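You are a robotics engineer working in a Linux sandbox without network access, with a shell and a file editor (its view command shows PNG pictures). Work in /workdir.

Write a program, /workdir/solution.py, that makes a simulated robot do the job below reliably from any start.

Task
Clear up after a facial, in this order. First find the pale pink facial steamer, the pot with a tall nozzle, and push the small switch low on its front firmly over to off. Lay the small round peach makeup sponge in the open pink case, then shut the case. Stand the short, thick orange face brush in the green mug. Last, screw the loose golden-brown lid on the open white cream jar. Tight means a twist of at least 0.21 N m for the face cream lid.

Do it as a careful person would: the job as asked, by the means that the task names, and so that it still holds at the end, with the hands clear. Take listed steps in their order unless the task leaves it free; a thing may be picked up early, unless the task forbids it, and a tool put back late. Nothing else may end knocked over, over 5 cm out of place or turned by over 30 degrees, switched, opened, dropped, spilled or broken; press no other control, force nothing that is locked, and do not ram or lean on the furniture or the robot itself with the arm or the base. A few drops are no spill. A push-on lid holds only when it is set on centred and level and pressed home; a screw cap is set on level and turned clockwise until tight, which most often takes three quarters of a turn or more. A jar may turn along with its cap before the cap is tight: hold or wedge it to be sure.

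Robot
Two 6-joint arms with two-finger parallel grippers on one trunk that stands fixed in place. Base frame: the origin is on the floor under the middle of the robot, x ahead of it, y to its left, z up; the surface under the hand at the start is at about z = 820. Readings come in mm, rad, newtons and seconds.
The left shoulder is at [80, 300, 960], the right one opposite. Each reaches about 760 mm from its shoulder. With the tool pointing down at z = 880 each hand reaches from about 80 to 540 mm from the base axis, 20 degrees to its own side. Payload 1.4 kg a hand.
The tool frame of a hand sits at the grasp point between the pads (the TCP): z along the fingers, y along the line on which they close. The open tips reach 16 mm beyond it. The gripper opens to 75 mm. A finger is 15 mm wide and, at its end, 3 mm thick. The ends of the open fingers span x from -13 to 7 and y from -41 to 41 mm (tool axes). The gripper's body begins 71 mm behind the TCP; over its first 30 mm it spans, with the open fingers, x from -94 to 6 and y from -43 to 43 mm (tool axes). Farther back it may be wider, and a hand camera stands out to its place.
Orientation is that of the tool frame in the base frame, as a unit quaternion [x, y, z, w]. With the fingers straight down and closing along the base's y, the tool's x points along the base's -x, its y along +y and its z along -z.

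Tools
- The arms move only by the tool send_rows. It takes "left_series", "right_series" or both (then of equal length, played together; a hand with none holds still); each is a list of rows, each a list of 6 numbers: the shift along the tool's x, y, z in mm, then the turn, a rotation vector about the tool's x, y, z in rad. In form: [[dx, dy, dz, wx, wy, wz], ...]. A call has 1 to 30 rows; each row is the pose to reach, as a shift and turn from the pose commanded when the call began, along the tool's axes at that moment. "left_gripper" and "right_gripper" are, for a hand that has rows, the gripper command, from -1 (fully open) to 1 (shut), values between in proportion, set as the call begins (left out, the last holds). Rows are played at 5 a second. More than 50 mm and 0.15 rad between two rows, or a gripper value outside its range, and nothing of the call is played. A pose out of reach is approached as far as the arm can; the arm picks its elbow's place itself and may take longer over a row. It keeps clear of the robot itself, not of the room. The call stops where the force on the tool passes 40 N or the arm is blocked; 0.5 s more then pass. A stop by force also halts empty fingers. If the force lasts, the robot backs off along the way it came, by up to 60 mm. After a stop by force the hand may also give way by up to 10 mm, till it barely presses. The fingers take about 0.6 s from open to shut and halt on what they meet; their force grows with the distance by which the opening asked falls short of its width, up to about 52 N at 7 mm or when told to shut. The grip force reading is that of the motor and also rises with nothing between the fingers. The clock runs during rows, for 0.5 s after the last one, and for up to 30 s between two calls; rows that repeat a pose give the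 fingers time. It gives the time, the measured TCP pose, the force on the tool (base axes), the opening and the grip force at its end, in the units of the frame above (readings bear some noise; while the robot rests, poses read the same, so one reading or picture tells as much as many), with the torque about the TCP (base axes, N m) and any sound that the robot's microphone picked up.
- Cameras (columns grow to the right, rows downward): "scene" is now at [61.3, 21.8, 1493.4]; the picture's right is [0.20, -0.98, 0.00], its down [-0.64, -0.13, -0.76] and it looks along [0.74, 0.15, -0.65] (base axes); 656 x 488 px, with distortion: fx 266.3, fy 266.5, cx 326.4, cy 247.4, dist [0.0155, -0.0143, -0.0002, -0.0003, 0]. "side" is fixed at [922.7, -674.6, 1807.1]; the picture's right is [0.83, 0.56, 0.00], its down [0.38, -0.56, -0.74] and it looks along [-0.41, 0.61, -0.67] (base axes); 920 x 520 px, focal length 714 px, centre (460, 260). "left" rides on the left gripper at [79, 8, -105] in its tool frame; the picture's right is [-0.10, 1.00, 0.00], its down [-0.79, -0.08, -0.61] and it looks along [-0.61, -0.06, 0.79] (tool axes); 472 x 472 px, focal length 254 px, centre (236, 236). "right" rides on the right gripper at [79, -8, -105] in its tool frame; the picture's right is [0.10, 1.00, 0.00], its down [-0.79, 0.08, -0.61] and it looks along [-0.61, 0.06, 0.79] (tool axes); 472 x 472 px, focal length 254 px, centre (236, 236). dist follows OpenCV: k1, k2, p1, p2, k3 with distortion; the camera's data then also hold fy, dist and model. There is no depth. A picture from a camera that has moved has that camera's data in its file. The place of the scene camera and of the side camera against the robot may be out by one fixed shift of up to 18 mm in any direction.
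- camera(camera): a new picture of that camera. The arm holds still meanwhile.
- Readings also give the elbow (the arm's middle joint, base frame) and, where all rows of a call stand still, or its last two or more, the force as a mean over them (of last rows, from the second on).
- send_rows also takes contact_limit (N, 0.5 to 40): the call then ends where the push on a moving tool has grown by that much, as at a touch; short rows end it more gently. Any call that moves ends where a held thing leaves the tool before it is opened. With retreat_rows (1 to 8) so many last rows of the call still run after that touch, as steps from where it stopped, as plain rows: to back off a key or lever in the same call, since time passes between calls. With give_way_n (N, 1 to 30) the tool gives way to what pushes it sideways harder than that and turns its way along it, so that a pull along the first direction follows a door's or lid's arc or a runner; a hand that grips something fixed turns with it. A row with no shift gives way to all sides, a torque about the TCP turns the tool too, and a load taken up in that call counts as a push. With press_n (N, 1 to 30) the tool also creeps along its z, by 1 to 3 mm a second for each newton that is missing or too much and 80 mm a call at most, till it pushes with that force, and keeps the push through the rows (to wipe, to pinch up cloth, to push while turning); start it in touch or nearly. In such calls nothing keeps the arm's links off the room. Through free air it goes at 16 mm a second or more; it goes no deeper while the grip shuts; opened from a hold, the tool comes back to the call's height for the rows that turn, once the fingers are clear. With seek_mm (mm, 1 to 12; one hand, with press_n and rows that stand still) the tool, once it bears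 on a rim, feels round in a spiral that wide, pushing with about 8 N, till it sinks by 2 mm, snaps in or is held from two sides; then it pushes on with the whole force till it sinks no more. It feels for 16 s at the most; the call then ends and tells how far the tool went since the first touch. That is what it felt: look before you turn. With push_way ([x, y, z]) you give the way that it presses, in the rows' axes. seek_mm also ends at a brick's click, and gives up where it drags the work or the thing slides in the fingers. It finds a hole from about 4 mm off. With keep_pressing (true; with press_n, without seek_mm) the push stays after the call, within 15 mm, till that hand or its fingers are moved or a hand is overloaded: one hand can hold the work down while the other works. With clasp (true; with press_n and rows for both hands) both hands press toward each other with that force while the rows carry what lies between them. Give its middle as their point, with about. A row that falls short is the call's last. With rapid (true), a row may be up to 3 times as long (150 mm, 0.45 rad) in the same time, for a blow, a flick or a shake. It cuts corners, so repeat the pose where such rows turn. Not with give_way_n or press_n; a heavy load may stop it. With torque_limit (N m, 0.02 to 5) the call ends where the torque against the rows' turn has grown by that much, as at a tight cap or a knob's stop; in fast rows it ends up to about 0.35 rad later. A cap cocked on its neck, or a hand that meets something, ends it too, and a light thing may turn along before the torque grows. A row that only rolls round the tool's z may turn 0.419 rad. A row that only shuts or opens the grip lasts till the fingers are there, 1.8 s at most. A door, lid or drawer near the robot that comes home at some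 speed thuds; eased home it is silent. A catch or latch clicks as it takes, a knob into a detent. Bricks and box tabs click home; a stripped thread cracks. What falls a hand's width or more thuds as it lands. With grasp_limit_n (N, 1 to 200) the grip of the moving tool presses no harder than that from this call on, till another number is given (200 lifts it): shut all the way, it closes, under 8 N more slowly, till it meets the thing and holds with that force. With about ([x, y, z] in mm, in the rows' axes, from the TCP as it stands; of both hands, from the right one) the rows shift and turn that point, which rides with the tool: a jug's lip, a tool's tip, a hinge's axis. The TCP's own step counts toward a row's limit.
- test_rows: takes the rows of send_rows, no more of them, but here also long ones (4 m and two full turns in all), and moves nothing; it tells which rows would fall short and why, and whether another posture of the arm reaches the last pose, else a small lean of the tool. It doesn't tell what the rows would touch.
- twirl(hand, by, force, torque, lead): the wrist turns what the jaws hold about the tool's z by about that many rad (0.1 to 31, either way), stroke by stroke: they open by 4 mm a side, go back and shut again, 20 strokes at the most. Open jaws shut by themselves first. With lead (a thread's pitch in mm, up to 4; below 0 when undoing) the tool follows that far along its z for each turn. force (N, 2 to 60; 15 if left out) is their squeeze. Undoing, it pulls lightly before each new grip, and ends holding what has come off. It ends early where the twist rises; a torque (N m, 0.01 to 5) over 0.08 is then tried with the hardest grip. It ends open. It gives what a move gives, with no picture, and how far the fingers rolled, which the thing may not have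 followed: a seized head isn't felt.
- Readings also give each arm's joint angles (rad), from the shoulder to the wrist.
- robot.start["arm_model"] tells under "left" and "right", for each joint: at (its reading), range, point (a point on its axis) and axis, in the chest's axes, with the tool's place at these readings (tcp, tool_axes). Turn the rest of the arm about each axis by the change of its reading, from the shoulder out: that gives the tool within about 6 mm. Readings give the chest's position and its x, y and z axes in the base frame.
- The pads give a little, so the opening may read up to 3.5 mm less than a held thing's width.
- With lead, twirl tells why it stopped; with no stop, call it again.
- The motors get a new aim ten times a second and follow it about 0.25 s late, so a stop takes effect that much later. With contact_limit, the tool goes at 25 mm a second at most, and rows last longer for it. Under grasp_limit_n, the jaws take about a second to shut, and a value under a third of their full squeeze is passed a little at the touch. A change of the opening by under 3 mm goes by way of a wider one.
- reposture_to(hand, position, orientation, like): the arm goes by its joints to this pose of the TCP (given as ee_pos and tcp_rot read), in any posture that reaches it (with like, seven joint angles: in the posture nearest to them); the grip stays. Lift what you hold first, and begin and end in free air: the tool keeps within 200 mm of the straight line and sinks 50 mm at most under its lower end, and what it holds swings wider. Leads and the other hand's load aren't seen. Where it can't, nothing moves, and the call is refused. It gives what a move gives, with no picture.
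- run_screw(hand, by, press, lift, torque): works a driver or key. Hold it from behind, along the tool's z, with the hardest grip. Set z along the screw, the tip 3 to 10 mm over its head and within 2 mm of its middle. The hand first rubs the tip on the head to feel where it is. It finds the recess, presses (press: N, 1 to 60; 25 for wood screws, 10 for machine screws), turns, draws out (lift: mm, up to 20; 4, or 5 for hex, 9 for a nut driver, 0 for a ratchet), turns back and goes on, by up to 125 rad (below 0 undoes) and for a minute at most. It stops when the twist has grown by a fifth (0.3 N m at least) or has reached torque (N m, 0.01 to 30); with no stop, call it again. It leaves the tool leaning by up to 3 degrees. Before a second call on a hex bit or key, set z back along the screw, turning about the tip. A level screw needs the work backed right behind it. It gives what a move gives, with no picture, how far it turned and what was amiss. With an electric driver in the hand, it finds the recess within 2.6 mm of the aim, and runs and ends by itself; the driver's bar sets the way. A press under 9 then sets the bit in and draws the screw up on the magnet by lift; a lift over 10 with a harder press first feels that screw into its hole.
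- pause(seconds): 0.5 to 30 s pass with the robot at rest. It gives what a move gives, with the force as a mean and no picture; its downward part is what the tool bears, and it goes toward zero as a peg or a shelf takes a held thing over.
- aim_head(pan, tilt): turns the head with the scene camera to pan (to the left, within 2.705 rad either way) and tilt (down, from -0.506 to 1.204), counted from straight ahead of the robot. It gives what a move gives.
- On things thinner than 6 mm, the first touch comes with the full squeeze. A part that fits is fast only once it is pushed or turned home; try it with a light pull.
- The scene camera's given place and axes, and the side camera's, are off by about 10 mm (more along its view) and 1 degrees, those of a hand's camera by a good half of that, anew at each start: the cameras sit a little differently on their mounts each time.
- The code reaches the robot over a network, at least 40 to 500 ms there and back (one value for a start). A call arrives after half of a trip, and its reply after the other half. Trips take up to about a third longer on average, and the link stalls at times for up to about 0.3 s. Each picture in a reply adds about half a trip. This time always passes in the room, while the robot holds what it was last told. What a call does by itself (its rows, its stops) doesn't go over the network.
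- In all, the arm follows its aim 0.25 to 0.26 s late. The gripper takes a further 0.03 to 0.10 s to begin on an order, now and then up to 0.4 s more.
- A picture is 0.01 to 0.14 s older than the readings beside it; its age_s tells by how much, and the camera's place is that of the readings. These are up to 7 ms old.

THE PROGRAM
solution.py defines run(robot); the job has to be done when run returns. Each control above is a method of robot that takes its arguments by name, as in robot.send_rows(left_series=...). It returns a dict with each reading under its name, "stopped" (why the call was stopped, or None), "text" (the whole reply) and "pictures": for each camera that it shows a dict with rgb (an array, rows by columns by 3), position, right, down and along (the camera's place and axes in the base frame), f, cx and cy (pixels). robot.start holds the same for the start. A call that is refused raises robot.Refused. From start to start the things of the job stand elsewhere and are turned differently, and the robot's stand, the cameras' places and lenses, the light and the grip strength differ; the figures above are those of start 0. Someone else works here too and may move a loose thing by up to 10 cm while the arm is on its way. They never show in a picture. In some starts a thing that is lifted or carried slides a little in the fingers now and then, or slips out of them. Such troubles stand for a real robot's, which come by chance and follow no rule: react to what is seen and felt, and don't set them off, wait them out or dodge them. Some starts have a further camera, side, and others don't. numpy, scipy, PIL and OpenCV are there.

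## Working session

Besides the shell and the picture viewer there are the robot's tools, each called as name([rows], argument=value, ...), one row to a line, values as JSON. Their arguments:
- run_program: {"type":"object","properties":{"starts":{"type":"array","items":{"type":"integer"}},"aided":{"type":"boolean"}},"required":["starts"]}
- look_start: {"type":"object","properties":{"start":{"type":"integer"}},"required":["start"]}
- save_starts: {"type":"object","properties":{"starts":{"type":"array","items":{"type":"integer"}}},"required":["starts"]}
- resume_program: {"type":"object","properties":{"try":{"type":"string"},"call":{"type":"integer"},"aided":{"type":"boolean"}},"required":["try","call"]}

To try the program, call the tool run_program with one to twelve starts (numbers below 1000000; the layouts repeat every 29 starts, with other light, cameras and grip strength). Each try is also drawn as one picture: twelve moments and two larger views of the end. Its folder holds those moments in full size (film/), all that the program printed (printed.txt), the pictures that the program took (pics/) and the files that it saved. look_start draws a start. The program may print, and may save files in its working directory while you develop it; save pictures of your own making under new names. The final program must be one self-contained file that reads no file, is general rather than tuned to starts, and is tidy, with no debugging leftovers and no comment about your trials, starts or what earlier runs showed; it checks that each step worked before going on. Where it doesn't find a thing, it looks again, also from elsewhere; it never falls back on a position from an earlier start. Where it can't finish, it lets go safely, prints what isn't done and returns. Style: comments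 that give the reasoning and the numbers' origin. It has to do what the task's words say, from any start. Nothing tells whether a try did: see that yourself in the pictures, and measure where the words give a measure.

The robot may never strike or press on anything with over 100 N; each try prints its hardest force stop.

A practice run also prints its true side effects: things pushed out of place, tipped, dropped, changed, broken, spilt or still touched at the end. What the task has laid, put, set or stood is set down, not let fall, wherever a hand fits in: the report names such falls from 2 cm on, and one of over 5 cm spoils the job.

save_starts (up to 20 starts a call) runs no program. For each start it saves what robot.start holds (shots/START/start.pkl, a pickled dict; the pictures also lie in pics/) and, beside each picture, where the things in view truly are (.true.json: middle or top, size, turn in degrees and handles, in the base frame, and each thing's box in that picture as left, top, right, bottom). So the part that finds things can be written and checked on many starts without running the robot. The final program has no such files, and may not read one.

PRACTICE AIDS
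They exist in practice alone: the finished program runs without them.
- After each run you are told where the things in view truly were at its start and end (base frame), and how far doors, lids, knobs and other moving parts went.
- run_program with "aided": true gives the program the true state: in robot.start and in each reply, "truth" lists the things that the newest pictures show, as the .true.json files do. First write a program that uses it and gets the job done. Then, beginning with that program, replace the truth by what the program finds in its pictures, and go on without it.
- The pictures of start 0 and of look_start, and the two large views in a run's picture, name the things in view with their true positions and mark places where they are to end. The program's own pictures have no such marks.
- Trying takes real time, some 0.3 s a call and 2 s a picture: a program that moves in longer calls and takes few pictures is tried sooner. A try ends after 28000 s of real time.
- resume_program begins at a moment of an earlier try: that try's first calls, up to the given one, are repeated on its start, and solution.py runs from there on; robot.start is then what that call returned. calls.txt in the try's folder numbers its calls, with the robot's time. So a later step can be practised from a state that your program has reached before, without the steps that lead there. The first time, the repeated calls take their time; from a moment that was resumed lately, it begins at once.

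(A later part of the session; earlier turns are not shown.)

```bash
cd /workdir && ls -la . src dev && wc -l src/*.py dev/*.py && cat build.sh
```

```text
.:
total 180
drwxr-xr-x  9 agent agent  4096 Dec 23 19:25 .
drwxr-xr-x 22 root  root   4096 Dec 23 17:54 ..
-rw-r--r--  1 agent agent 57344 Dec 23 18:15 all.txt
-rwxr-xr-x  1 agent agent   422 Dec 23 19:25 build.sh
drwxr-xr-x  2 agent agent  4096 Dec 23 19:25 dev
-rw-r--r--  1 agent agent   438 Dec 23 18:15 dump.py
-rw-r--r--  1 agent agent  1095 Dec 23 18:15 dump2.py
drwxr-xr-x  2 agent agent  4096 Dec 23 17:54 pics
drwxr-xr-x  9 agent agent  4096 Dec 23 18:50 runs
drwxr-xr-x 62 agent agent  4096 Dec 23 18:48 shots
-rw-r--r--  1 agent agent 69344 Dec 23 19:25 solution.py
drwxr-xr-x  2 agent agent  4096 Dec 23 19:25 src
drwxr-xr-x  3 agent agent  4096 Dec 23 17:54 start0
-rw-r--r--  1 agent agent   939 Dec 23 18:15 tr.py
drwxr-xr-x  2 agent agent  4096 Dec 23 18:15 v

dev:
total 59480
drwxr-xr-x 2 agent agent     4096 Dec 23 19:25 .
drwxr-xr-x 9 agent agent     4096 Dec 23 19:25 ..
-rw-r--r-- 1 agent agent     1583 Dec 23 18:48 cams.py
-rw-r--r-- 1 agent agent     1540 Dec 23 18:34 col.py
-rw-r--r-- 1 agent agent     2309 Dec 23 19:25 e1.py
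-rw-r--r-- 1 agent agent     6266 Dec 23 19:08 fing.pkl
-rw-r--r-- 1 agent agent     4985 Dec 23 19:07 fing.py
-rw-r--r-- 1 agent agent     1719 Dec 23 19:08 fing2.py
-rw-r--r-- 1 agent agent     1041 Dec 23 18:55 g2.py
-rw-r--r-- 1 agent agent     1024 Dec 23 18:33 grip_view.py
-rw-r--r-- 1 agent agent     3574 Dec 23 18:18 kin.py
-rw-r--r-- 1 agent agent     2823 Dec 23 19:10 lib.py
-rw-r--r-- 1 agent agent      766 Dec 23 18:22 mont.py
-rw-r--r-- 1 agent agent     2361 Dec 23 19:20 plan1.py
-rw-r--r-- 1 agent agent      919 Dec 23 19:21 plan2.py
-rw-r--r-- 1 agent agent      972 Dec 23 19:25 plan3.py
-rw-r--r-- 1 agent agent   135616 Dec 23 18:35 pnp.pkl
-rw-r--r-- 1 agent agent     2534 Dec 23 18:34 pnp.py
-rw-r--r-- 1 agent agent     3233 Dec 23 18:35 pnp2.py
-rw-r--r-- 1 agent agent     1957 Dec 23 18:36 pnp3.py
-rw-r--r-- 1 agent agent     2218 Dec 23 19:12 replay.py
-rw-r--r-- 1 agent agent      443 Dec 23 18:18 t1.py
-rw-r--r-- 1 agent agent      839 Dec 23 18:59 t2.py
-rw-r--r-- 1 agent agent     1298 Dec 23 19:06 t3.py
-rw-r--r-- 1 agent agent      654 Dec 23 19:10 t4.py
-rw-r--r-- 1 agent agent      296 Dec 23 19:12 t5.py
-rw-r--r-- 1 agent agent      731 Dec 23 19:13 t6.py
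-rw-r--r-- 1 agent agent     2830 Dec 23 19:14 t7.py
-rw-r--r-- 1 agent agent 60616846 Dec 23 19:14 views.pkl
-rw-r--r-- 1 agent agent     2703 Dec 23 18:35 vis0.py
-rw-r--r-- 1 agent agent     2902 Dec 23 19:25 wrap.py
-rw-r--r-- 1 agent agent     1446 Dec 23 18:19 x1.py
-rw-r--r-- 1 agent agent     2048 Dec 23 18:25 x2.py
-rw-r--r-- 1 agent agent     1447 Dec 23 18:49 x3.py
-rw-r--r-- 1 agent agent     2433 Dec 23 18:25 xlib.py
-rw-r--r-- 1 agent agent      536 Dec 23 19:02 z1.py

src:
total 88
drwxr-xr-x 2 agent agent  4096 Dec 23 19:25 .
drwxr-xr-x 9 agent agent  4096 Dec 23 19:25 ..
-rw-r--r-- 1 agent agent  5216 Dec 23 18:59 a_geom.py
-rw-r--r-- 1 agent agent  3315 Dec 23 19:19 b_shapes.py
-rw-r--r-- 1 agent agent  4841 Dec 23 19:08 c_view.py
-rw-r--r-- 1 agent agent 12144 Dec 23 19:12 d_find.py
-rw-r--r-- 1 agent agent  4797 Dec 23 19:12 e_belief.py
-rw-r--r-- 1 agent agent  7349 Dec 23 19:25 f_arm.py
-rw-r--r-- 1 agent agent  6353 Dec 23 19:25 g_room.py
-rw-r--r-- 1 agent agent  7920 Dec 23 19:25 h_bench.py
-rw-r--r-- 1 agent agent  4396 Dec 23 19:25 i_hands.py
-rw-r--r-- 1 agent agent  7781 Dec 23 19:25 j_steps.py
   120 src/a_geom.py
    75 src/b_shapes.py
    97 src/c_view.py
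   230 src/d_find.py
    89 src/e_belief.py
   138 src/f_arm.py
   126 src/g_room.py
   166 src/h_bench.py
    93 src/i_hands.py
   156 src/j_steps.py
    22 dev/cams.py
    29 dev/col.py
    42 dev/e1.py
    79 dev/fing.py
    29 dev/fing2.py
    16 dev/g2.py
    22 dev/grip_view.py
    79 dev/kin.py
    48 dev/lib.py
    15 dev/mont.py
    35 dev/plan1.py
    16 dev/plan2.py
    19 dev/plan3.py
    50 dev/pnp.py
    48 dev/pnp2.py
    23 dev/pnp3.py
    42 dev/replay.py
    10 dev/t1.py
    13 dev/t2.py
    19 dev/t3.py
    11 dev/t4.py
     6 dev/t5.py
    15 dev/t6.py
    38 dev/t7.py
    47 dev/vis0.py
    55 dev/wrap.py
    25 dev/x1.py
    40 dev/x2.py
    38 dev/x3.py
    47 dev/xlib.py
    10 dev/z1.py
  2278 total
#!/bin/bash
# usage: build.sh [dev files...]  (no arguments: the final program)
cd /workdir
python3 - "$@" <<'P'
import glob,sys
parts=[open(f).read().strip('\n') for f in sorted(glob.glob('src/[a-z]_*.py'))]
if sys.argv[1:]: parts+=[open('dev/wrap.py').read()]+[open(f).read() for f in sys.argv[1:]]
open('solution.py','w').write('\n\n\n'.join(parts)+'\n')
P
python3 -c "import ast;ast.parse(open('solution.py').read())"
```

```bash
cd /workdir && cat src/a_geom.py src/b_shapes.py src/c_view.py
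```

```text
"""Clear up after a facial: steamer off, sponge into its case, case shut, brush into the mug, lid onto the jar.

The scene camera finds the things roughly.  Every picture, the hand cameras' too, is matched against the things'
outlines, and a Kalman filter learns from these matches both where the things stand and how far the cameras and
joints are off their readings.  All planning is done in that corrected frame.  Units are mm, rad and newtons.
"""
import math

import cv2
import numpy as np
from scipy.spatial.transform import Rotation

DEG = math.pi / 180
UP = np.array([0.0, 0.0, 1.0])
TABLE = 820.0  # the counter's height as the brief gives it; the filter absorbs what it is off by


class Trouble(Exception):
    """A step cannot be done, or did not work."""


# ---------------------------------------------------------------------------------------------------- geometry

def unit(v):
    v = np.asarray(v, float)
    return v / (np.linalg.norm(v, axis=-1, keepdims=True) + 1e-12)


def norm(v):
    return np.linalg.norm(v, axis=-1)


def rot(vector):
    return Rotation.from_rotvec(np.asarray(vector, float)).as_matrix()


def rotvec(R):
    return Rotation.from_matrix(R).as_rotvec()


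def heading(angle):
    return np.stack([np.cos(angle), np.sin(angle), np.zeros(np.shape(angle))], -1)


def about_z(angle):
    return rot(np.multiply.outer(angle, UP))


def tool_axes(azimuth, lean=0.0, roll=0.0):
    """Fingers down with the camera behind, rolled about their length, then leaned toward the azimuth."""
    tip = rot(np.multiply.outer(lean, [0.0, -1.0, 0.0]))
    return about_z(azimuth) @ tip @ about_z(roll) @ np.diag([-1.0, 1.0, -1.0])


def grid(*axes):
    return [g.ravel() for g in np.meshgrid(*axes, indexing="ij")]


class Chain:
    """An arm's kinematics in closed form, for any number of poses at once.

    Its own angles are: the swing of the arm's plane, the upper arm's rise, the elbow's bend, the wrist's pitch,
    the wrist's lean out of the plane, and the roll.  The last two axes meet in one point, the wrist.
    """

    def __init__(self, model, chest):
        real = [0, 1, 3, 4, 5, 6]  # the third of the seven joints is a dummy
        point, axis = np.array(model["point"])[real] + chest, unit(np.array(model["axis"])[real])
        tcp = np.array(model["tcp"]) + chest
        axes = Rotation.from_matrix(np.array(model["tool_axes"]).T).as_matrix()
        wrist = point[5] + axis[5] * ((point[4] - point[5]) @ axis[5])
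        self.foot = np.array([point[0, 0], point[0, 1], point[1, 2]])
        self.offset = norm(point[1] - self.foot)
        self.upper, self.fore, self.knuckle = norm(np.diff(np.vstack([point[1:4], wrist]), axis=0))
        self.wrist = axes.T @ (wrist - tcp)
        sign = np.sign([axis[0, 2], -1, 1, 1, axis[4, 0], axis[5, 2]])
        travel = (np.array(model["range"])[real] - np.array(model["at"])[real, None]) * sign[:, None]
        self.limits = np.sort(self.solve(tcp, axes)[0][:, None] + travel)

    def solve(self, p, R):
        """Angles for a TCP pose, and the reach that is left over (below 0 where the pose is too far)."""
        w = p + R @ self.wrist - self.foot
        swing = np.arctan2(w[..., 1], w[..., 0])
        out, x, z = heading(swing), R[..., 0], R[..., 2]
        pitch = np.arctan2((z * out).sum(-1), -z[..., 2])
        r = norm(w[..., :2]) - self.offset - self.knuckle * np.sin(pitch)
        h = w[..., 2] + self.knuckle * np.cos(pitch)
        span = np.hypot(r, h)
        bend = np.arccos(np.clip((span ** 2 - self.upper ** 2 - self.fore ** 2) / (2 * self.upper * self.fore), -1, 1))
        rise = np.arctan2(h, r) + np.arctan2(self.fore * np.sin(bend), self.upper + self.fore * np.cos(bend))
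        hinge = out * np.cos(pitch)[..., None] + UP * np.sin(pitch)[..., None]
        lean = np.arcsin(np.clip((z * np.cross(UP, out)).sum(-1), -1, 1))
        roll = np.arctan2((x * np.cross(z, hinge)).sum(-1), -(x * hinge).sum(-1))
        q = np.stack(np.broadcast_arrays(swing, rise, bend, rise - bend - pitch, lean, roll), -1)
        return q, self.upper + self.fore - span

    def slack(self, q):
        """How far the angles are from the nearest joint stop."""
        return np.minimum(q - self.limits[:, 0], self.limits[:, 1] - q).min(-1)

    def links(self, q):
        """TCP pose, and the places of the elbow, the pitch joint and the wrist."""
        swing, rise, bend, flex, lean, roll = np.moveaxis(q, -1, 0)
        out = heading(swing)

        def in_plane(angle):
            return out * np.cos(angle)[..., None] + UP * np.sin(angle)[..., None]

        elbow = self.foot + self.offset * out + self.upper * in_plane(rise)
        joint = elbow + self.fore * in_plane(rise - bend)
        hinge, ahead = in_plane(rise - bend - flex), in_plane(rise - bend - flex - math.pi / 2)
        wrist = joint + self.knuckle * ahead
        z = ahead * np.cos(lean)[..., None] + np.cross(UP, out) * np.sin(lean)[..., None]
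        x = np.cross(z, hinge) * np.sin(roll)[..., None] - hinge * np.cos(roll)[..., None]
        R = np.stack([x, np.cross(z, x), z], -1)
        return wrist - R @ self.wrist, R, elbow, joint, wrist

    def pose(self, q):
        return self.links(np.asarray(q))[:2]


# ------------------------------------------------------------------------------------------------------ shapes
# A thing's pose is seven numbers: its foot (x, y, z), two tilts, its turn, and the angle of its hinged part.
# Its shape is a list of convex parts.  The sizes were measured in close pictures.

SPONGE_R, SPONGE_H = 26.8, 27.5
CASE_L, CASE_W, CASE_H = 50.0, 34.0, 35.5  # half length, half width, height; the hinge is on its +y side
HINGE = np.array([0.0, 34.0, 38.0])
BRUSH = [(0, 10.5), (5, 12.3), (27, 15.5), (40, 13.8), (71, 8.0), (81, 8.3), (103, 10.6), (112, 6.1), (118, 1.8)]
MUG_R, MUG_H = 38.0, 98.0
JAR_R, JAR_H, NECK_R = 30.0, 46.2, 26.7
LID_R, LID_H = 29.9, 13.0
PIVOT = np.array([0.0, 0.0, 16.0])  # the steamer's frame sits under its rocker's axle, x pointing into the pot
CIRCLE = heading(np.linspace(0, 2 * math.pi, 48, endpoint=False))


def lathe(profile):
    """Points on a body of revolution, from (height, radius) pairs."""
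    return np.vstack([r * CIRCLE + z * UP for z, r in profile])


def rounded_box(low, high, radius):
    corners = np.stack(grid(*zip(np.add(low, radius), np.subtract(high, radius))), -1)
    ball = lathe([(math.sin(a), math.cos(a)) for a in np.linspace(-1.57, 1.57, 5)])[::4]
    return (corners[:, None] + ball * radius).reshape(-1, 3)


def case_ring(z, inset=0.0, corner=16.5):
    return np.sign(CIRCLE + 1e-9) * [CASE_L - corner, CASE_W - corner, 0] + CIRCLE * (corner - inset) + z * UP


SWITCH_BOX = rounded_box([3, -34.7, -0.5], [30.5, 24, 28.5], 5)
PARTS = {
    "sponge": [lathe([(SPONGE_H / 2 * (1 + np.sign(a) * abs(math.sin(a)) ** 1.1), SPONGE_R * math.cos(a) ** 1.1)
                      for a in np.linspace(-1.5, 1.5, 15)])],
    "brush": [lathe(BRUSH[:5]), lathe(BRUSH[4:6]), lathe(BRUSH[5:])],
    "mug": [lathe([(0, 32.5), (3, 34), (MUG_H, MUG_R)])],
    "lid": [lathe([(0, LID_R), (10.3, LID_R), (11.6, LID_R - 0.4), (LID_H, 26)])],
    "jar": [lathe([(JAR_H, NECK_R)]), lathe([(36, NECK_R), (JAR_H, NECK_R)]),
            lathe([(0, 27.5), (4, JAR_R), (31, JAR_R), (35, 28)])],
    "case": [np.vstack([case_ring(0, 5.4), case_ring(6), case_ring(CASE_H)]),
             np.vstack([case_ring(36, 0.5), case_ring(40.2, 0.5)])],
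    "switch": [rounded_box([-4, -10, 6], [1, 10, 25], 0.8), SWITCH_BOX],
    "steamer": [lathe([(2, 53), (20, 57.5), (45, 57), (80, 53), (113, 40)]) + [82.5, -5.3, 0], SWITCH_BOX],
}
HEIGHT = {"sponge": SPONGE_H, "brush": 118, "mug": MUG_H, "lid": LID_H, "jar": JAR_H, "case": 60, "switch": 30,
          "steamer": 115}


def attitude(pose):
    return about_z(pose[5]) @ rot([pose[3], pose[4], 0])


def place(points, pose):
    return pose[:3] + np.asarray(points, float) @ attitude(pose).T


def swung(points, angle):
    """Points of the shut case lid, in the case's frame, once it stands open by an angle."""
    return HINGE + (np.asarray(points, float) - HINGE) @ rot([-angle, 0, 0]).T


def shape(name, pose):
    parts = list(PARTS[name])
    if name == "case":
        parts[1] = swung(parts[1], pose[6])
    if name == "switch":
        parts[0] = PIVOT + (parts[0] - PIVOT) @ rot([0, pose[6], 0]).T
    foot, axes = pose[:3], attitude(pose)
    return [foot + part @ axes.T for part in parts]


def standing(x, y, turn=0.0, hinge=0.0):
    return np.array([x, y, TABLE, 0.0, 0.0, turn, hinge])

# ---------------------------------------------------------------------------------------------------- pictures

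# Colours relative to the counter's, on the plane of log(R/G) and log(G/B), where shade makes no difference:
# hue and its tolerance in degrees, least and greatest saturation, least brightness.
COLOURS = {
    "sponge": (20, 22, 0.11, 0.55, 0.35), "brush": (26, 19, 0.36, 9, 0.2), "lid": (68, 26, 0.24, 9, 0.1),
    "mug": (163, 32, 0.13, 9, 0.15), "case": (-20, 24, 0.11, 1.2, 0.2), "steamer": (12, 32, 0.07, 0.7, 0.3),
    "switch": (16, 22, 0.22, 0.8, 0.2), "jar": (0, 999, -1, 0.13, 0.5),
}


def ramp(value, width):
    """A soft step from 0 to 1."""
    return np.clip(0.5 + value / width, 0, 1)


def blur(image, sigma):
    return cv2.GaussianBlur(image, (0, 0), sigma)


def sample(image, pixels):
    pixels = np.asarray(pixels, np.float32)
    flat = pixels.reshape(len(pixels), -1, 2)
    values = cv2.remap(image, flat[..., 0], flat[..., 1], cv2.INTER_LINEAR, borderMode=cv2.BORDER_REPLICATE)
    return values.reshape(pixels.shape[:-1] + image.shape[2:])


def paint(image, polygon, value=1):
    cv2.fillPoly(image, [np.round(np.clip(polygon, -9e3, 9e3) * 8).astype(np.int32)], value, shift=3)


def grown(mask, pixels):
    return cv2.dilate(mask, cv2.getStructuringElement(cv2.MORPH_ELLIPSE, (2 * pixels + 1,) * 2))


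def summit(before, at, after):
    """Where between three samples a peak really lies."""
    return np.clip(0.5 * (before - after) / np.minimum(before - 2 * at + after, -1e-9), -0.5, 0.5)


def camera_pose(picture):
    axes = np.array([picture["right"], picture["down"], picture["along"]]).T
    return np.array(picture["position"], float), Rotation.from_matrix(axes).as_matrix()


class View:
    """A picture with its lens.  `eye` is the camera's place and axes, `blind` marks the robot's own gripper."""

    def __init__(self, picture):
        self.rgb = picture["rgb"].astype(np.float32)
        self.size = np.array(self.rgb.shape[1::-1])
        self.focal = np.array([picture["f"], picture.get("fy", picture["f"])])
        self.centre = np.array([picture["cx"], picture["cy"]]) - 0.5  # counted from the first pixel's middle
        self.distortion = np.array(picture.get("dist", np.zeros(5)), float)
        self.eye = camera_pose(picture)
        self.blind = np.zeros(self.rgb.shape[:2], np.uint8)

    def project(self, points, eye=None):
        position, axes = eye or self.eye
        local = (np.asarray(points, float) - position) @ axes
        flat = local[..., :2] / np.maximum(local[..., 2:], 5.0)
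        r2 = np.minimum((flat * flat).sum(-1, keepdims=True), 2.5)  # the lens formula holds only inside the picture
        return flat * (1 + r2 * (self.distortion[0] + r2 * self.distortion[1])) * self.focal + self.centre

    def cast(self, pixel, height):
        """The point at a given height that a pixel shows."""
        flat = (np.reshape(pixel, (1, 1, 2)) - self.centre) / self.focal
        ray = self.eye[1] @ np.append(cv2.undistortPoints(flat, np.eye(3), self.distortion), 1)
        return self.eye[0] + ray * (height - self.eye[0][2]) / min(ray[2], -1e-3)

    def shows(self, pixels, hidden):
        within = (pixels > 3).all(-1) & (pixels < self.size - 4).all(-1)
        column, row = np.moveaxis(np.clip(np.round(pixels), 0, self.size - 1).astype(int), -1, 0)
        return within & (hidden[row, column] == 0)

    def balance(self, white=None):
        """Take out the camera's colour cast, by what is seen of the grey counter within the arms' reach."""
        x, y = grid(np.arange(350, 700, 7), np.arange(-250, 520, 7))
        spots = self.project(np.column_stack([x, y, np.full(len(x), TABLE)]))
        spots = spots[self.shows(spots, self.blind)]
        if white is None:
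            seen = sample(self.rgb, spots) if len(spots) > 100 else self.rgb[self.blind == 0]
            white = np.median(seen[seen[:, 1] >= np.percentile(seen[:, 1], 30)], axis=0)
        self.white = white
        level = blur(self.rgb + 4, 0.8) / (white + 4).astype(np.float32)
        red, green, blue = np.moveaxis(level, -1, 0)
        a, b = np.log(red / green), np.log(green / blue)
        self.hue, self.saturation, self.light = np.arctan2(b, a) / DEG, np.hypot(a, b), level.max(-1)
        # Shadows have edges of brightness only, so colour differences are given more weight.
        self.contrast = np.dstack([level.mean(-1), 2.5 * (red - green), 2.5 * (green - blue)])

    def colour(self, name):
        """How well each pixel has a thing's colour, from 0 to 1."""
        hue, spread, low, high, dark = COLOURS[name]
        off = abs((self.hue - hue + 180) % 360 - 180)
        return (ramp(spread - off, 10) * ramp(self.saturation - low, 0.05) * ramp(high - self.saturation, 0.06)
                * ramp(self.light - dark, 0.1)).astype(np.float32)
```

```bash
cd /workdir && cat src/d_find.py src/e_belief.py src/f_arm.py
```

```text
# ------------------------------------------------------------------------------------------- matching outlines

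LAYERED = ("jar", "switch")  # their first parts show against the later ones; other things show as one patch
# How far a fit may stray from its first guess.  Height and tilt are left some freedom because the camera's own
# pose is not yet exact.
FREEDOM = np.array([30, 30, 8, 0.03, 0.03, 0.3, 0.08])
NUDGE = np.array([0.1, 0.1, 0.1, 0.002, 0.002, 0.002, 0.002])


def hulls(view, name, pose):
    return [cv2.convexHull(view.project(part).astype(np.float32))[:, 0] for part in shape(name, pose)]


def silhouette(view, name, pose, corner, size):
    patch = np.zeros(size[::-1], np.float32)
    for index, hull in list(enumerate(hulls(view, name, pose)))[::-1]:
        paint(patch, hull - corner, float(name != "switch" or index > 0))  # the white rocker is a hole in its box
    return patch


class Sighting:
    """Points on a thing's expected outline, each with the nearest fitting edge in the picture."""

    def __init__(self, view, name, pose, hidden, colour, reach):
        self.view, self.name, self.pose, self.overlap = view, name, pose, 0.0
        self.trace(hidden)
        self.weight = np.zeros(len(self.pixels))
        if len(self.pixels):
            self.snap(colour, reach)

    def trace(self, hidden):
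        parts = [self.view.project(part).astype(np.float32) for part in shape(self.name, self.pose)]
        rings = [cv2.convexHull(part, returnPoints=False).ravel() for part in parts]
        first, rows = 0, []
        for index, (part, ring) in enumerate(zip(parts, rings)):
            side = part[np.roll(ring, -1)] - part[ring]
            run = np.append(0, np.cumsum(norm(side)))
            at = np.arange(0.5, run[-1], max(1.5, run[-1] / 90))
            k = np.searchsorted(run, at) - 1
            share = (at - run[k]) / (run[k + 1] - run[k])
            pixels = part[ring[k]] + share[:, None] * side[k]
            keep = self.view.shows(pixels, hidden)
            for other in range(index if self.name in LAYERED else len(parts)):
                if other != index:
                    hull = parts[other][rings[other]]
                    keep &= np.array([cv2.pointPolygonTest(hull, p.tolist(), True) < -0.7 for p in pixels], bool)
            sign = np.full(len(k), -1 if self.name == "switch" and index == 0 else 1)
            outward = unit(side[k][:, ::-1] * [1, -1]) * sign[:, None]
            rows.append(np.column_stack([first + ring[k], first + np.roll(ring, -1)[k], share, pixels, outward])[keep])
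            first += len(part)
        rows = np.vstack(rows)
        self.ends, self.share = rows[:, :2].astype(int), rows[:, 2:3]
        self.pixels, self.normals = rows[:, 3:5], rows[:, 5:]

    def snap(self, colour, reach):
        """Move each point along its normal to the sharpest edge that has the thing's colour on its inner side."""
        steps = np.arange(-reach - 3, reach + 3.1, 0.5)
        lines = self.pixels[:, None] + steps[:, None] * self.normals[:, None]
        aside = self.normals[:, None, ::-1] * [1, -1]
        profile = sum(sample(self.view.contrast, lines + k * aside) for k in (-1, 0, 1)) / 3
        slope = norm(profile[:, 6:-4] - profile[:, 4:-6])
        peak = (slope[:, 1:-1] >= slope[:, :-2]) & (slope[:, 1:-1] > slope[:, 2:])
        along = sample(colour, lines)
        inner, outer = (along[:, :-12] + along[:, 3:-9]) / 2, along[:, 12:]
        fits = inner if self.name == "jar" else np.clip(inner - outer, 0, 1)  # the jar is as grey as the counter
        score = peak * slope[:, 1:-1] * fits * np.exp(-0.5 * (steps[6:-6] / reach) ** 2)
        rows, best = np.arange(len(score)), score.argmax(1)
        shift = steps[best + 6] + 0.5 * summit(*(slope[rows, best + k] for k in range(3)))
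        self.pixels = self.pixels + shift[:, None] * self.normals
        self.weight = np.clip(score[rows, best] / 0.02 - 0.3, 0, 1)  # the counter's mottling stays under 0.01

    def points(self, pose):
        corners = np.vstack(shape(self.name, pose))
        return corners[self.ends[:, 0]] * (1 - self.share) + corners[self.ends[:, 1]] * self.share

    def misses(self, pose, eye=None):
        return ((self.view.project(self.points(pose), eye) - self.pixels) * self.normals).sum(-1)

    def slopes(self, pose, eye=None):
        base = self.misses(pose, eye)
        return np.column_stack([(self.misses(pose + d, eye) - base) / d.sum() for d in np.diag(NUDGE)])

    def trust(self, misses, scale=0.7):
        return self.weight / (1 + (misses / scale) ** 2) ** 2

    def settle(self, guess, freedom, scale):
        J = self.slopes(self.pose) * freedom
        for _ in range(3):
            misses = self.misses(self.pose)
            w = self.trust(misses, scale)
            step = np.linalg.solve(J.T @ (J * w[:, None]) + np.eye(7),
                                   -J.T @ (w * misses) - (self.pose - guess) / freedom)
            self.pose = self.pose + step * freedom

    @property
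    def support(self):
        """The share of the visible outline that lies on edges."""
        return (self.weight * (abs(self.misses(self.pose)) < 1.0)).mean() if len(self.weight) >= 12 else 0.0


def fit(view, name, guess, hidden, colour, freedom=FREEDOM):
    pose = guess
    for reach in (2, 2, 1.5) if name == "jar" else (7, 4, 2.5, 2):
        sighting = Sighting(view, name, pose, hidden, colour, reach)
        if sighting.weight.sum() < 8:
            return None
        sighting.settle(guess, freedom, reach / 2)
        pose = sighting.pose
    sighting.overlap = sighting.support if name == "jar" else slide(view, name, pose, hidden, colour, 0)[0]
    return sighting


def middle(name, pose):
    return place([0, 0, HEIGHT[name] / 2], pose)


def slide(view, name, pose, hidden, colour, reach):
    """Slide a thing's silhouette over the picture to where it best covers its colour: the overlap and the pose."""
    ring = np.vstack(hulls(view, name, pose))
    corner = np.floor(ring.min(0)).astype(int) - 5
    size = np.ceil(ring.max(0)).astype(int) + 6 - corner
    if size.max() > 700:
        return 0.0, pose
    patch = silhouette(view, name, pose, corner, size)
    around = grown(patch, 4)
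    window = tuple(map(int, size + 2 * reach))
    shift = np.float32([[1, 0, reach - corner[0]], [0, 1, reach - corner[1]]])
    seen = cv2.warpAffine((hidden == 0).astype(np.float32), shift, window)
    found = cv2.warpAffine(colour, shift, window) * seen
    both, expected, present = (cv2.matchTemplate(a, b, cv2.TM_CCORR) for a, b in
                               ((found, patch), (seen, patch), (found, around)))
    overlap = 2 * both / (np.maximum(expected, 0.3 * patch.sum()) + present + 5)
    row, column = np.unravel_index(overlap.argmax(), overlap.shape)
    centre = middle(name, pose)
    moved = pose.copy()
    moved[:3] += view.cast(view.project(centre) + [column - reach, row - reach], centre[2]) - centre
    return float(overlap.max()), moved


def patches(view, name, near, radius, colour):
    """Poses at which patches of a thing's colour and of about its size lie."""
    _, _, stats, centres = cv2.connectedComponentsWithStats((colour > 0.5).astype(np.uint8))
    found = []
    for area, pixel in zip(stats[1:, cv2.CC_STAT_AREA], centres[1:]):
        if area < 25:
            continue
        pose, centre = near.copy(), np.vstack(shape(name, near)).mean(0)
        pose[:3] += view.cast(pixel, centre[2]) - centre
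        if norm(pose[:2] - near[:2]) < radius:
            ratio = area / (1 + max(map(cv2.contourArea, hulls(view, name, pose))))
            if 0.15 < ratio < 8:
                found.append((abs(math.log(ratio)), pose))
    return [pose for _, pose in sorted(found, key=lambda item: item[0])[:5]]


def rims(view, near, radius, hidden, colour):
    """Poses at which the jar's outlines lie on edges: it has no colour to be found by."""
    gx, gy = (cv2.Sobel(view.contrast[..., 0], cv2.CV_32F, *d) / 8 * (hidden == 0) for d in ((1, 0), (0, 1)))
    slope, found = np.dstack([gx, gy]), []
    tile = 50.0  # within this much the outline keeps its form
    count = math.ceil(radius / tile - 0.5)
    for offset in np.column_stack(grid(*[np.arange(-count, count + 1) * tile] * 2)):
        pose = near + np.append(offset, np.zeros(5))
        if norm(offset) > radius + tile / 2 or not view.shows(view.project(middle("jar", pose)), view.blind * 0):
            continue
        outline = Sighting(view, "jar", pose, view.blind * 0, colour, 1)
        if len(outline.ends) < 20:
            continue
        step = np.clip(norm(pose[:3] - view.eye[0]) / view.focal[0], 1.0, 2.5)
        shifts = np.column_stack(grid(*[np.arange(-tile / 2, tile / 2, step)] * 2, [0.0]))
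        pixels, normals = view.project(outline.points(pose)[::2] + shifts[:, None]), outline.normals[::2]
        g = sample(slope, pixels)
        across, along = abs((g * normals).sum(-1)), abs((g * normals[:, ::-1] * [1, -1]).sum(-1))
        score = np.clip((across - 1.5 * along) / 0.02, -0.3, 1).mean(1)
        score *= sample(colour, pixels - 3 * normals).mean(1) ** 2
        found.append((score.max(), pose + np.append(shifts[score.argmax()], np.zeros(4))))
    return [pose for _, pose in sorted(found, key=lambda item: -item[0])[:4]]


def attitudes(name, pose):
    """The ways in which a thing can have come to rest at a place."""
    turns = np.arange(0, 360, 15) * DEG
    if name == "case":
        return [np.array([*pose[:5], turn, pose[6]]) for turn in turns]
    if name == "brush":
        centre = middle(name, pose)
        lying = [np.array([*(centre - heading(turn) * HEIGHT[name] / 2)[:2], TABLE + 15.5, 0, 92 * DEG, turn, 0])
                 for turn in turns]
        return [standing(*centre[:2])] + lying
    return [pose]


def find(view, name, near, radius, hidden, turned=False, freedom=FREEDOM):
    """The best sighting of a thing within a radius of a pose, or None.  With `turned` any attitude is tried."""
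    colour = view.colour(name) * (hidden == 0)
    if name == "jar":
        guesses = rims(view, near, radius, hidden, colour)
    else:
        seeds = [near] + patches(view, name, near, radius, colour)
        seeds = [pose for seed in seeds for pose in (attitudes(name, seed) if turned else [seed])]
        slid = sorted((slide(view, name, pose, hidden, colour, 25) for pose in seeds), key=lambda item: -item[0])
        guesses = [pose for overlap, pose in slid[:4 if turned else 2] if overlap > max(0.4, slid[0][0] - 0.1)]
    sightings = [fit(view, name, guess, hidden, colour, freedom) for guess in guesses]
    sightings = [s for s in sightings if s and s.overlap > 0.55 and s.support > 0.4
                 and norm((middle(name, s.pose) - middle(name, near))[:2]) < radius]
    return max(sightings, key=lambda s: s.overlap + s.support, default=None)


# The outline of one finger as its camera sees it, in the tool frame with the jaws shut; fitted to pictures.
FINGER = np.array([[5, 31, -66], [7, 6.6, -12.5], [7, 1.5, 16], [7, 0, 16], [-4, 0, 15], [-41, 0, -30], [-80, 0, -66]])
PALM = np.array([[12, -90, -59], [12, 90, -59], [50, 90, -110], [50, -90, -110]])


def finger(width, side):
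    return (FINGER + [0, width / 2, 0]) * [1, side, 1]


def fingertip(view, mount, width, side):
    """Where a fingertip is in the picture, to within 30 px of where the mount puts it; None if it is unclear."""
    outline = view.project(finger(width, side), mount)
    corner = np.round(outline[2]).astype(int) - [14, 8]
    fine = np.ones((128, 116), np.float32)
    paint(fine, (outline - corner + 0.5) * 4 - 0.5, 0)
    template = blur(cv2.resize(fine, (29, 32), interpolation=cv2.INTER_AREA), 0.9)
    x, y = corner - 30
    light = view.rgb[y:y + 92, x:x + 89].max(-1)
    match = cv2.matchTemplate(np.minimum(light, np.median(light[:60])), template, cv2.TM_CCOEFF_NORMED)
    row, column = np.add(np.unravel_index(match[1:-1, 1:-1].argmax(), (59, 59)), 1)
    shift = [column + summit(*match[row, column - 1:column + 2]), row + summit(*match[row - 1:row + 2, column])]
    return outline[2] + shift - 30 if match[row, column] > 0.93 else None
# ------------------------------------------------------------------------------------------------------ belief

ON_COUNTER = np.array([40, 40, 0.4, 0.004, 0.004, 0.5, 0.03])  # the spread of a pose that was just found
SHOVED = np.array([60, 60, 0, 0, 0, 0.6, 0])  # what another person's hand can do to it


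class Belief:
    """A Kalman filter over named blocks of numbers: the things' poses and the errors of arms and cameras."""

    def __init__(self):
        self.slots, self.mean, self.covariance = {}, np.zeros(0), np.zeros((0, 0))

    def __contains__(self, name):
        return name in self.slots

    def __getitem__(self, name):
        return self.mean[self.slots[name]]

    def spread(self, name):
        return np.sqrt(np.diag(self.covariance)[self.slots[name]])

    def put(self, name, value, spread):
        if name not in self:
            self.slots[name] = len(self.mean) + np.arange(len(value))
            self.mean, self.covariance = np.pad(self.mean, (0, len(value))), np.pad(self.covariance, (0, len(value)))
        self.fade(name, 0, spread)
        self.mean[self.slots[name]] = value

    def fade(self, name, keep, spread):
        """Shrink a block toward zero by the factor `keep`, and add fresh uncertainty."""
        slot, factor = self.slots[name], np.ones(len(self.mean))
        factor[slot] = keep
        self.mean, self.covariance = self.mean * factor, self.covariance * np.outer(factor, factor)
        self.covariance[slot, slot] += np.square(spread) + 1e-12

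    def solve(self, slopes, misses, loose=()):
        """Weigh misses of unit variance against the belief: the new mean and covariance, and the surprise."""
        root = np.linalg.cholesky(self.covariance + 1e-12 * np.eye(len(self.mean)))
        for name in loose:
            root = np.hstack([root, np.eye(len(root))[:, self.slots[name]] * SHOVED])
        A = slopes @ root
        inverse = np.linalg.inv(np.eye(A.shape[1]) + A.T @ A)
        z = -inverse @ A.T @ misses
        return self.mean + root @ z, root @ inverse @ root.T, z @ z + norm(misses + A @ z) ** 2

    def measure(self, name, misses_of):
        """Learn from misses (in units of their noise) that depend on one block alone."""
        value, misses = self[name], misses_of(self[name])
        slopes = np.zeros((len(misses), len(self.mean)))
        slopes[:, self.slots[name]] = np.column_stack([misses_of(value + d) - misses
                                                       for d in 1e-4 * np.eye(len(value))]) / 1e-4
        self.mean, self.covariance, _ = self.solve(slopes, misses)

    def linearise(self, at, camera, eye_of, sightings):
        errors = at[self.slots[camera]]
        eye, others = eye_of(errors), [eye_of(errors + d) for d in 1e-4 * np.eye(len(errors))]
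        rows = []
        for s in sightings:
            pose = at[self.slots[s.name]]
            points, misses, slopes = s.points(pose), s.misses(pose, eye), np.zeros((len(s.pixels), len(at)))
            pixels = np.array([s.view.project(points, other) for other in others]) - s.view.project(points, eye)
            slopes[:, self.slots[camera]] = (pixels * s.normals).sum(-1).T / 1e-4
            slopes[:, self.slots[s.name]] = s.slopes(pose, eye)
            # Neighbouring edge points err together: an outline counts as ten points, each good to 0.3 px and
            # 0.3 mm, and as a whole it may look 0.3 px too fat or thin.
            noise = math.hypot(0.3, 0.3 * s.view.focal[0] / norm(points.mean(0) - eye[0]))
            weight = s.trust(s.misses(s.pose))
            weight = np.sqrt(weight * min(1, 10 / weight.sum())) / noise
            row = np.column_stack([slopes, misses + slopes @ (self.mean - at)]) * weight[:, None]
            share = 1 - 1 / math.sqrt(1 + (0.3 * norm(weight)) ** 2)
            rows.append(row - share * np.outer(unit(weight), unit(weight) @ row))
        rows = np.vstack(rows)
        return rows[:, :-1], rows[:, -1]

    def absorb(self, camera, eye_of, sightings):
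        """Learn from one picture's sightings.  Returns the names of things that must have been moved."""
        at, moved = self.mean.copy(), []
        for s in sightings:
            at[self.slots[s.name]] = s.pose
        system = self.linearise(at, camera, eye_of, sightings)
        while len(moved) < len(sightings):
            surprise, name = min((self.solve(*system, moved + [s.name])[2], s.name)
                                 for s in sightings if s.name not in moved)
            if self.solve(*system, moved)[2] - surprise < 20:  # chance gives about 3
                break
            moved.append(name)
        system = self.linearise(self.solve(*system, moved)[0], camera, eye_of, sightings)
        self.mean, self.covariance, _ = self.solve(*system, moved)
        return moved
# -------------------------------------------------------------------------------------------------------- arms

# An arm's errors: each joint's fixed offset, each joint's play, the give of three joints under the arm's weight,
# a shift of the whole arm, and the shift and turn of the camera on its mount.
OFFSET, PLAY, GIVE, SHIFT, MOUNT = slice(0, 6), slice(6, 12), slice(12, 15), slice(15, 18), slice(18, 24)
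PLAY_SPREAD = np.array([0.1, 0.1, 0.1, 0.2, 0.25, 0.3]) * DEG
ARM_SPREAD = np.concatenate([np.array([1, 1, 1, 2, 2, 2]) * DEG, PLAY_SPREAD, [0.5 * DEG] * 3, [2] * 3, [5] * 3,
                             [0.5 * DEG] * 3])


class Arm:
    """One arm.  Its callers speak of true poses; readings and commands are converted here."""

    def __init__(self, robot, side, belief):
        self.robot, self.side, self.belief = robot, side, belief
        self.chain = Chain(robot.start["arm_model"][side], np.array(robot.start["chest position"]))
        self.read(robot.start)
        position, axes = camera_pose(robot.start["pictures"][side])
        self.mount = self.reading[1].T @ (position - self.reading[0]), self.reading[1].T @ axes
        self.q_at_picture, self.tips_seen, self.held = self.q, 0, None
        belief.put(side, np.zeros(len(ARM_SPREAD)), ARM_SPREAD)

    def read(self, reply):
        self.reading = (np.array(reply[self.side + "_ee_pos"], float),
                        Rotation.from_quat(reply[self.side + "_tcp_rot"]).as_matrix())
        self.q = self.chain.solve(*self.reading)[0]
        self.width, self.force = reply[self.side + "_width"], np.array(reply[self.side + "_wrist_force"])
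        self.torque = np.array(reply[self.side + "_ft_torque"])

    @staticmethod
    def bias(q, errors):
        """True joint angles less read ones.  The give grows with the lever of what hangs on a joint."""
        upper, fore, hand = math.cos(q[1]), math.cos(q[1] - q[2]), math.sin(q[1] - q[2] - q[3])
        levers = np.array([upper + 0.6 * fore + 0.3 * hand, fore + 0.5 * hand, hand])
        return errors[OFFSET] + errors[PLAY] + np.concatenate([[0], errors[GIVE] * levers, [0, 0]])

    def angles(self):
        return self.q + self.bias(self.q, self.belief[self.side])

    def pose(self, errors=None):
        errors = self.belief[self.side] if errors is None else errors
        p, R = self.chain.pose(self.q + self.bias(self.q, errors))
        return p + errors[SHIFT], R

    def mounted(self, errors):
        return self.mount[0] + errors[MOUNT][:3], rot(errors[MOUNT][3:]) @ self.mount[1]

    def eye(self, errors, pose=None):
        (p, R), (position, axes) = pose or self.pose(errors), self.mounted(errors)
        return p + R @ position, R @ axes

    def view(self, reply=None):
        """A picture from the hand's camera.  The first ones with open jaws also tell how the camera is mounted."""
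        view = View((reply or self.robot.camera(camera=self.side))["pictures"][self.side])
        keep = np.ones(len(ARM_SPREAD))
        keep[PLAY] = np.exp(-0.1 - abs(self.q - self.q_at_picture) / 0.3)  # play changes as a joint travels
        self.belief.fade(self.side, keep, ARM_SPREAD * np.sqrt(1 - keep ** 2))
        self.q_at_picture = self.q
        if self.tips_seen < 3 and self.width > 70:
            tips = [fingertip(view, self.mounted(self.belief[self.side]), self.width, side) for side in (-1, 1)]
            if all(tip is not None for tip in tips):
                model = [finger(self.width, side)[2] for side in (-1, 1)]
                self.belief.measure(self.side, lambda e: (view.project(model, self.mounted(e)) - tips).ravel() / 0.8)
                self.tips_seen += 1
        errors = self.belief[self.side]
        for outline in (finger(self.width, -1), finger(self.width, 1), PALM):
            paint(view.blind, view.project(outline, self.mounted(errors)))
        view.blind, view.eye = grown(view.blind, 4 if self.tips_seen else 15), self.eye(errors)
        view.balance()
        return view

    def reaches(self, p, R):
        """Which poses the arm can take, with enough to spare for the arm's errors and its sag."""
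        q, spare = self.chain.solve(p, R)
        return (spare > 4) & (self.chain.slack(q) > 3 * DEG)

    def play(self, poses, width=None, **options):
        """Move through true poses, a row each.

        The rows are counted from where the hand is read to be, not from where it was told to be.  So the soft
        joints' sag is carried over, and each call makes good what friction left undone in the last.
        """
        errors, (p0, R0) = self.belief[self.side], self.reading
        if width is not None:
            options[self.side + "_gripper"] = float(np.clip(1 - width / 37.5, -1, 1))
        for first in range(0, len(poses), 24):  # 24 rows turn by under half a turn
            rows = []
            for p, R in poses[first:first + 24]:
                q = self.chain.solve(p - errors[SHIFT], R)[0]
                p, R = self.chain.pose(q - self.bias(q, errors))
                rows.append([*map(float, R0.T @ (p - p0)), *map(float, rotvec(R0.T @ R))])
            reply, (p0, R0) = self.send(rows, **options), (p, R)
            if reply["stopped"]:
                break
        return reply

    def send(self, rows, **options):
        reply = self.robot.send_rows(**{self.side + "_series": rows}, **options)
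        self.read(reply)
        return reply

    def line(self, p, R=None, step=20.0, **options):
        p0, R0 = self.pose()
        turn = np.zeros(3) if R is None else rotvec(R @ R0.T)
        count = math.ceil(max(norm(p - p0) / step, norm(turn) / 0.1, 1))
        return self.play([(p0 + t * (p - p0), rot(t * turn) @ R0) for t in np.arange(1, count + 1) / count], **options)

    def shift(self, by, **options):
        return self.line(self.pose()[0] + by, **options)

    def settle(self, p, R, tolerance=1.0, step=12.0, **options):
        """Go straight to a pose and correct till the readings agree; friction leaves a move 2 to 8 mm short."""
        for _ in range(6):
            reply = self.line(p, R, step, **options)
            now, axes = self.pose()
            if reply["stopped"] or (norm(now - p) < tolerance and norm(rotvec(axes @ R.T)) < tolerance * DEG):
                break
        return reply

    def jaws(self, width, **options):
        return self.send([[0.0] * 6] * 4, **{self.side + "_gripper": float(np.clip(1 - width / 37.5, -1, 1))}, **options)

    def follow(self, corners, pace=1.0, **options):
        """Move through joint angles, starting and ending gently."""
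        q = polyline(corners, 0.01)
        p, R = self.chain.pose(q)
        turn = norm(rotvec(R[1:] @ R[:-1].transpose(0, 2, 1)))
        rows = np.append(0, np.cumsum(np.maximum(norm(np.diff(p, axis=0)) / 36, turn / 0.11))) / pace
        count = math.ceil(rows[-1]) + 3
        speed = np.minimum(1, np.minimum(np.arange(count) + 1, count - np.arange(count)) / 3)
        picked = np.minimum(np.searchsorted(rows, np.cumsum(speed) / speed.sum() * rows[-1]), len(q) - 1)
        return self.play(list(zip(p[picked] + self.belief[self.side][SHIFT], R[picked])), **options)


def polyline(corners, step):
    legs = [np.linspace(a, b, math.ceil(abs(b - a).max() / step) + 1, endpoint=False)
            for a, b in zip(corners, corners[1:])]
    return np.vstack(legs + [corners[-1]])
```

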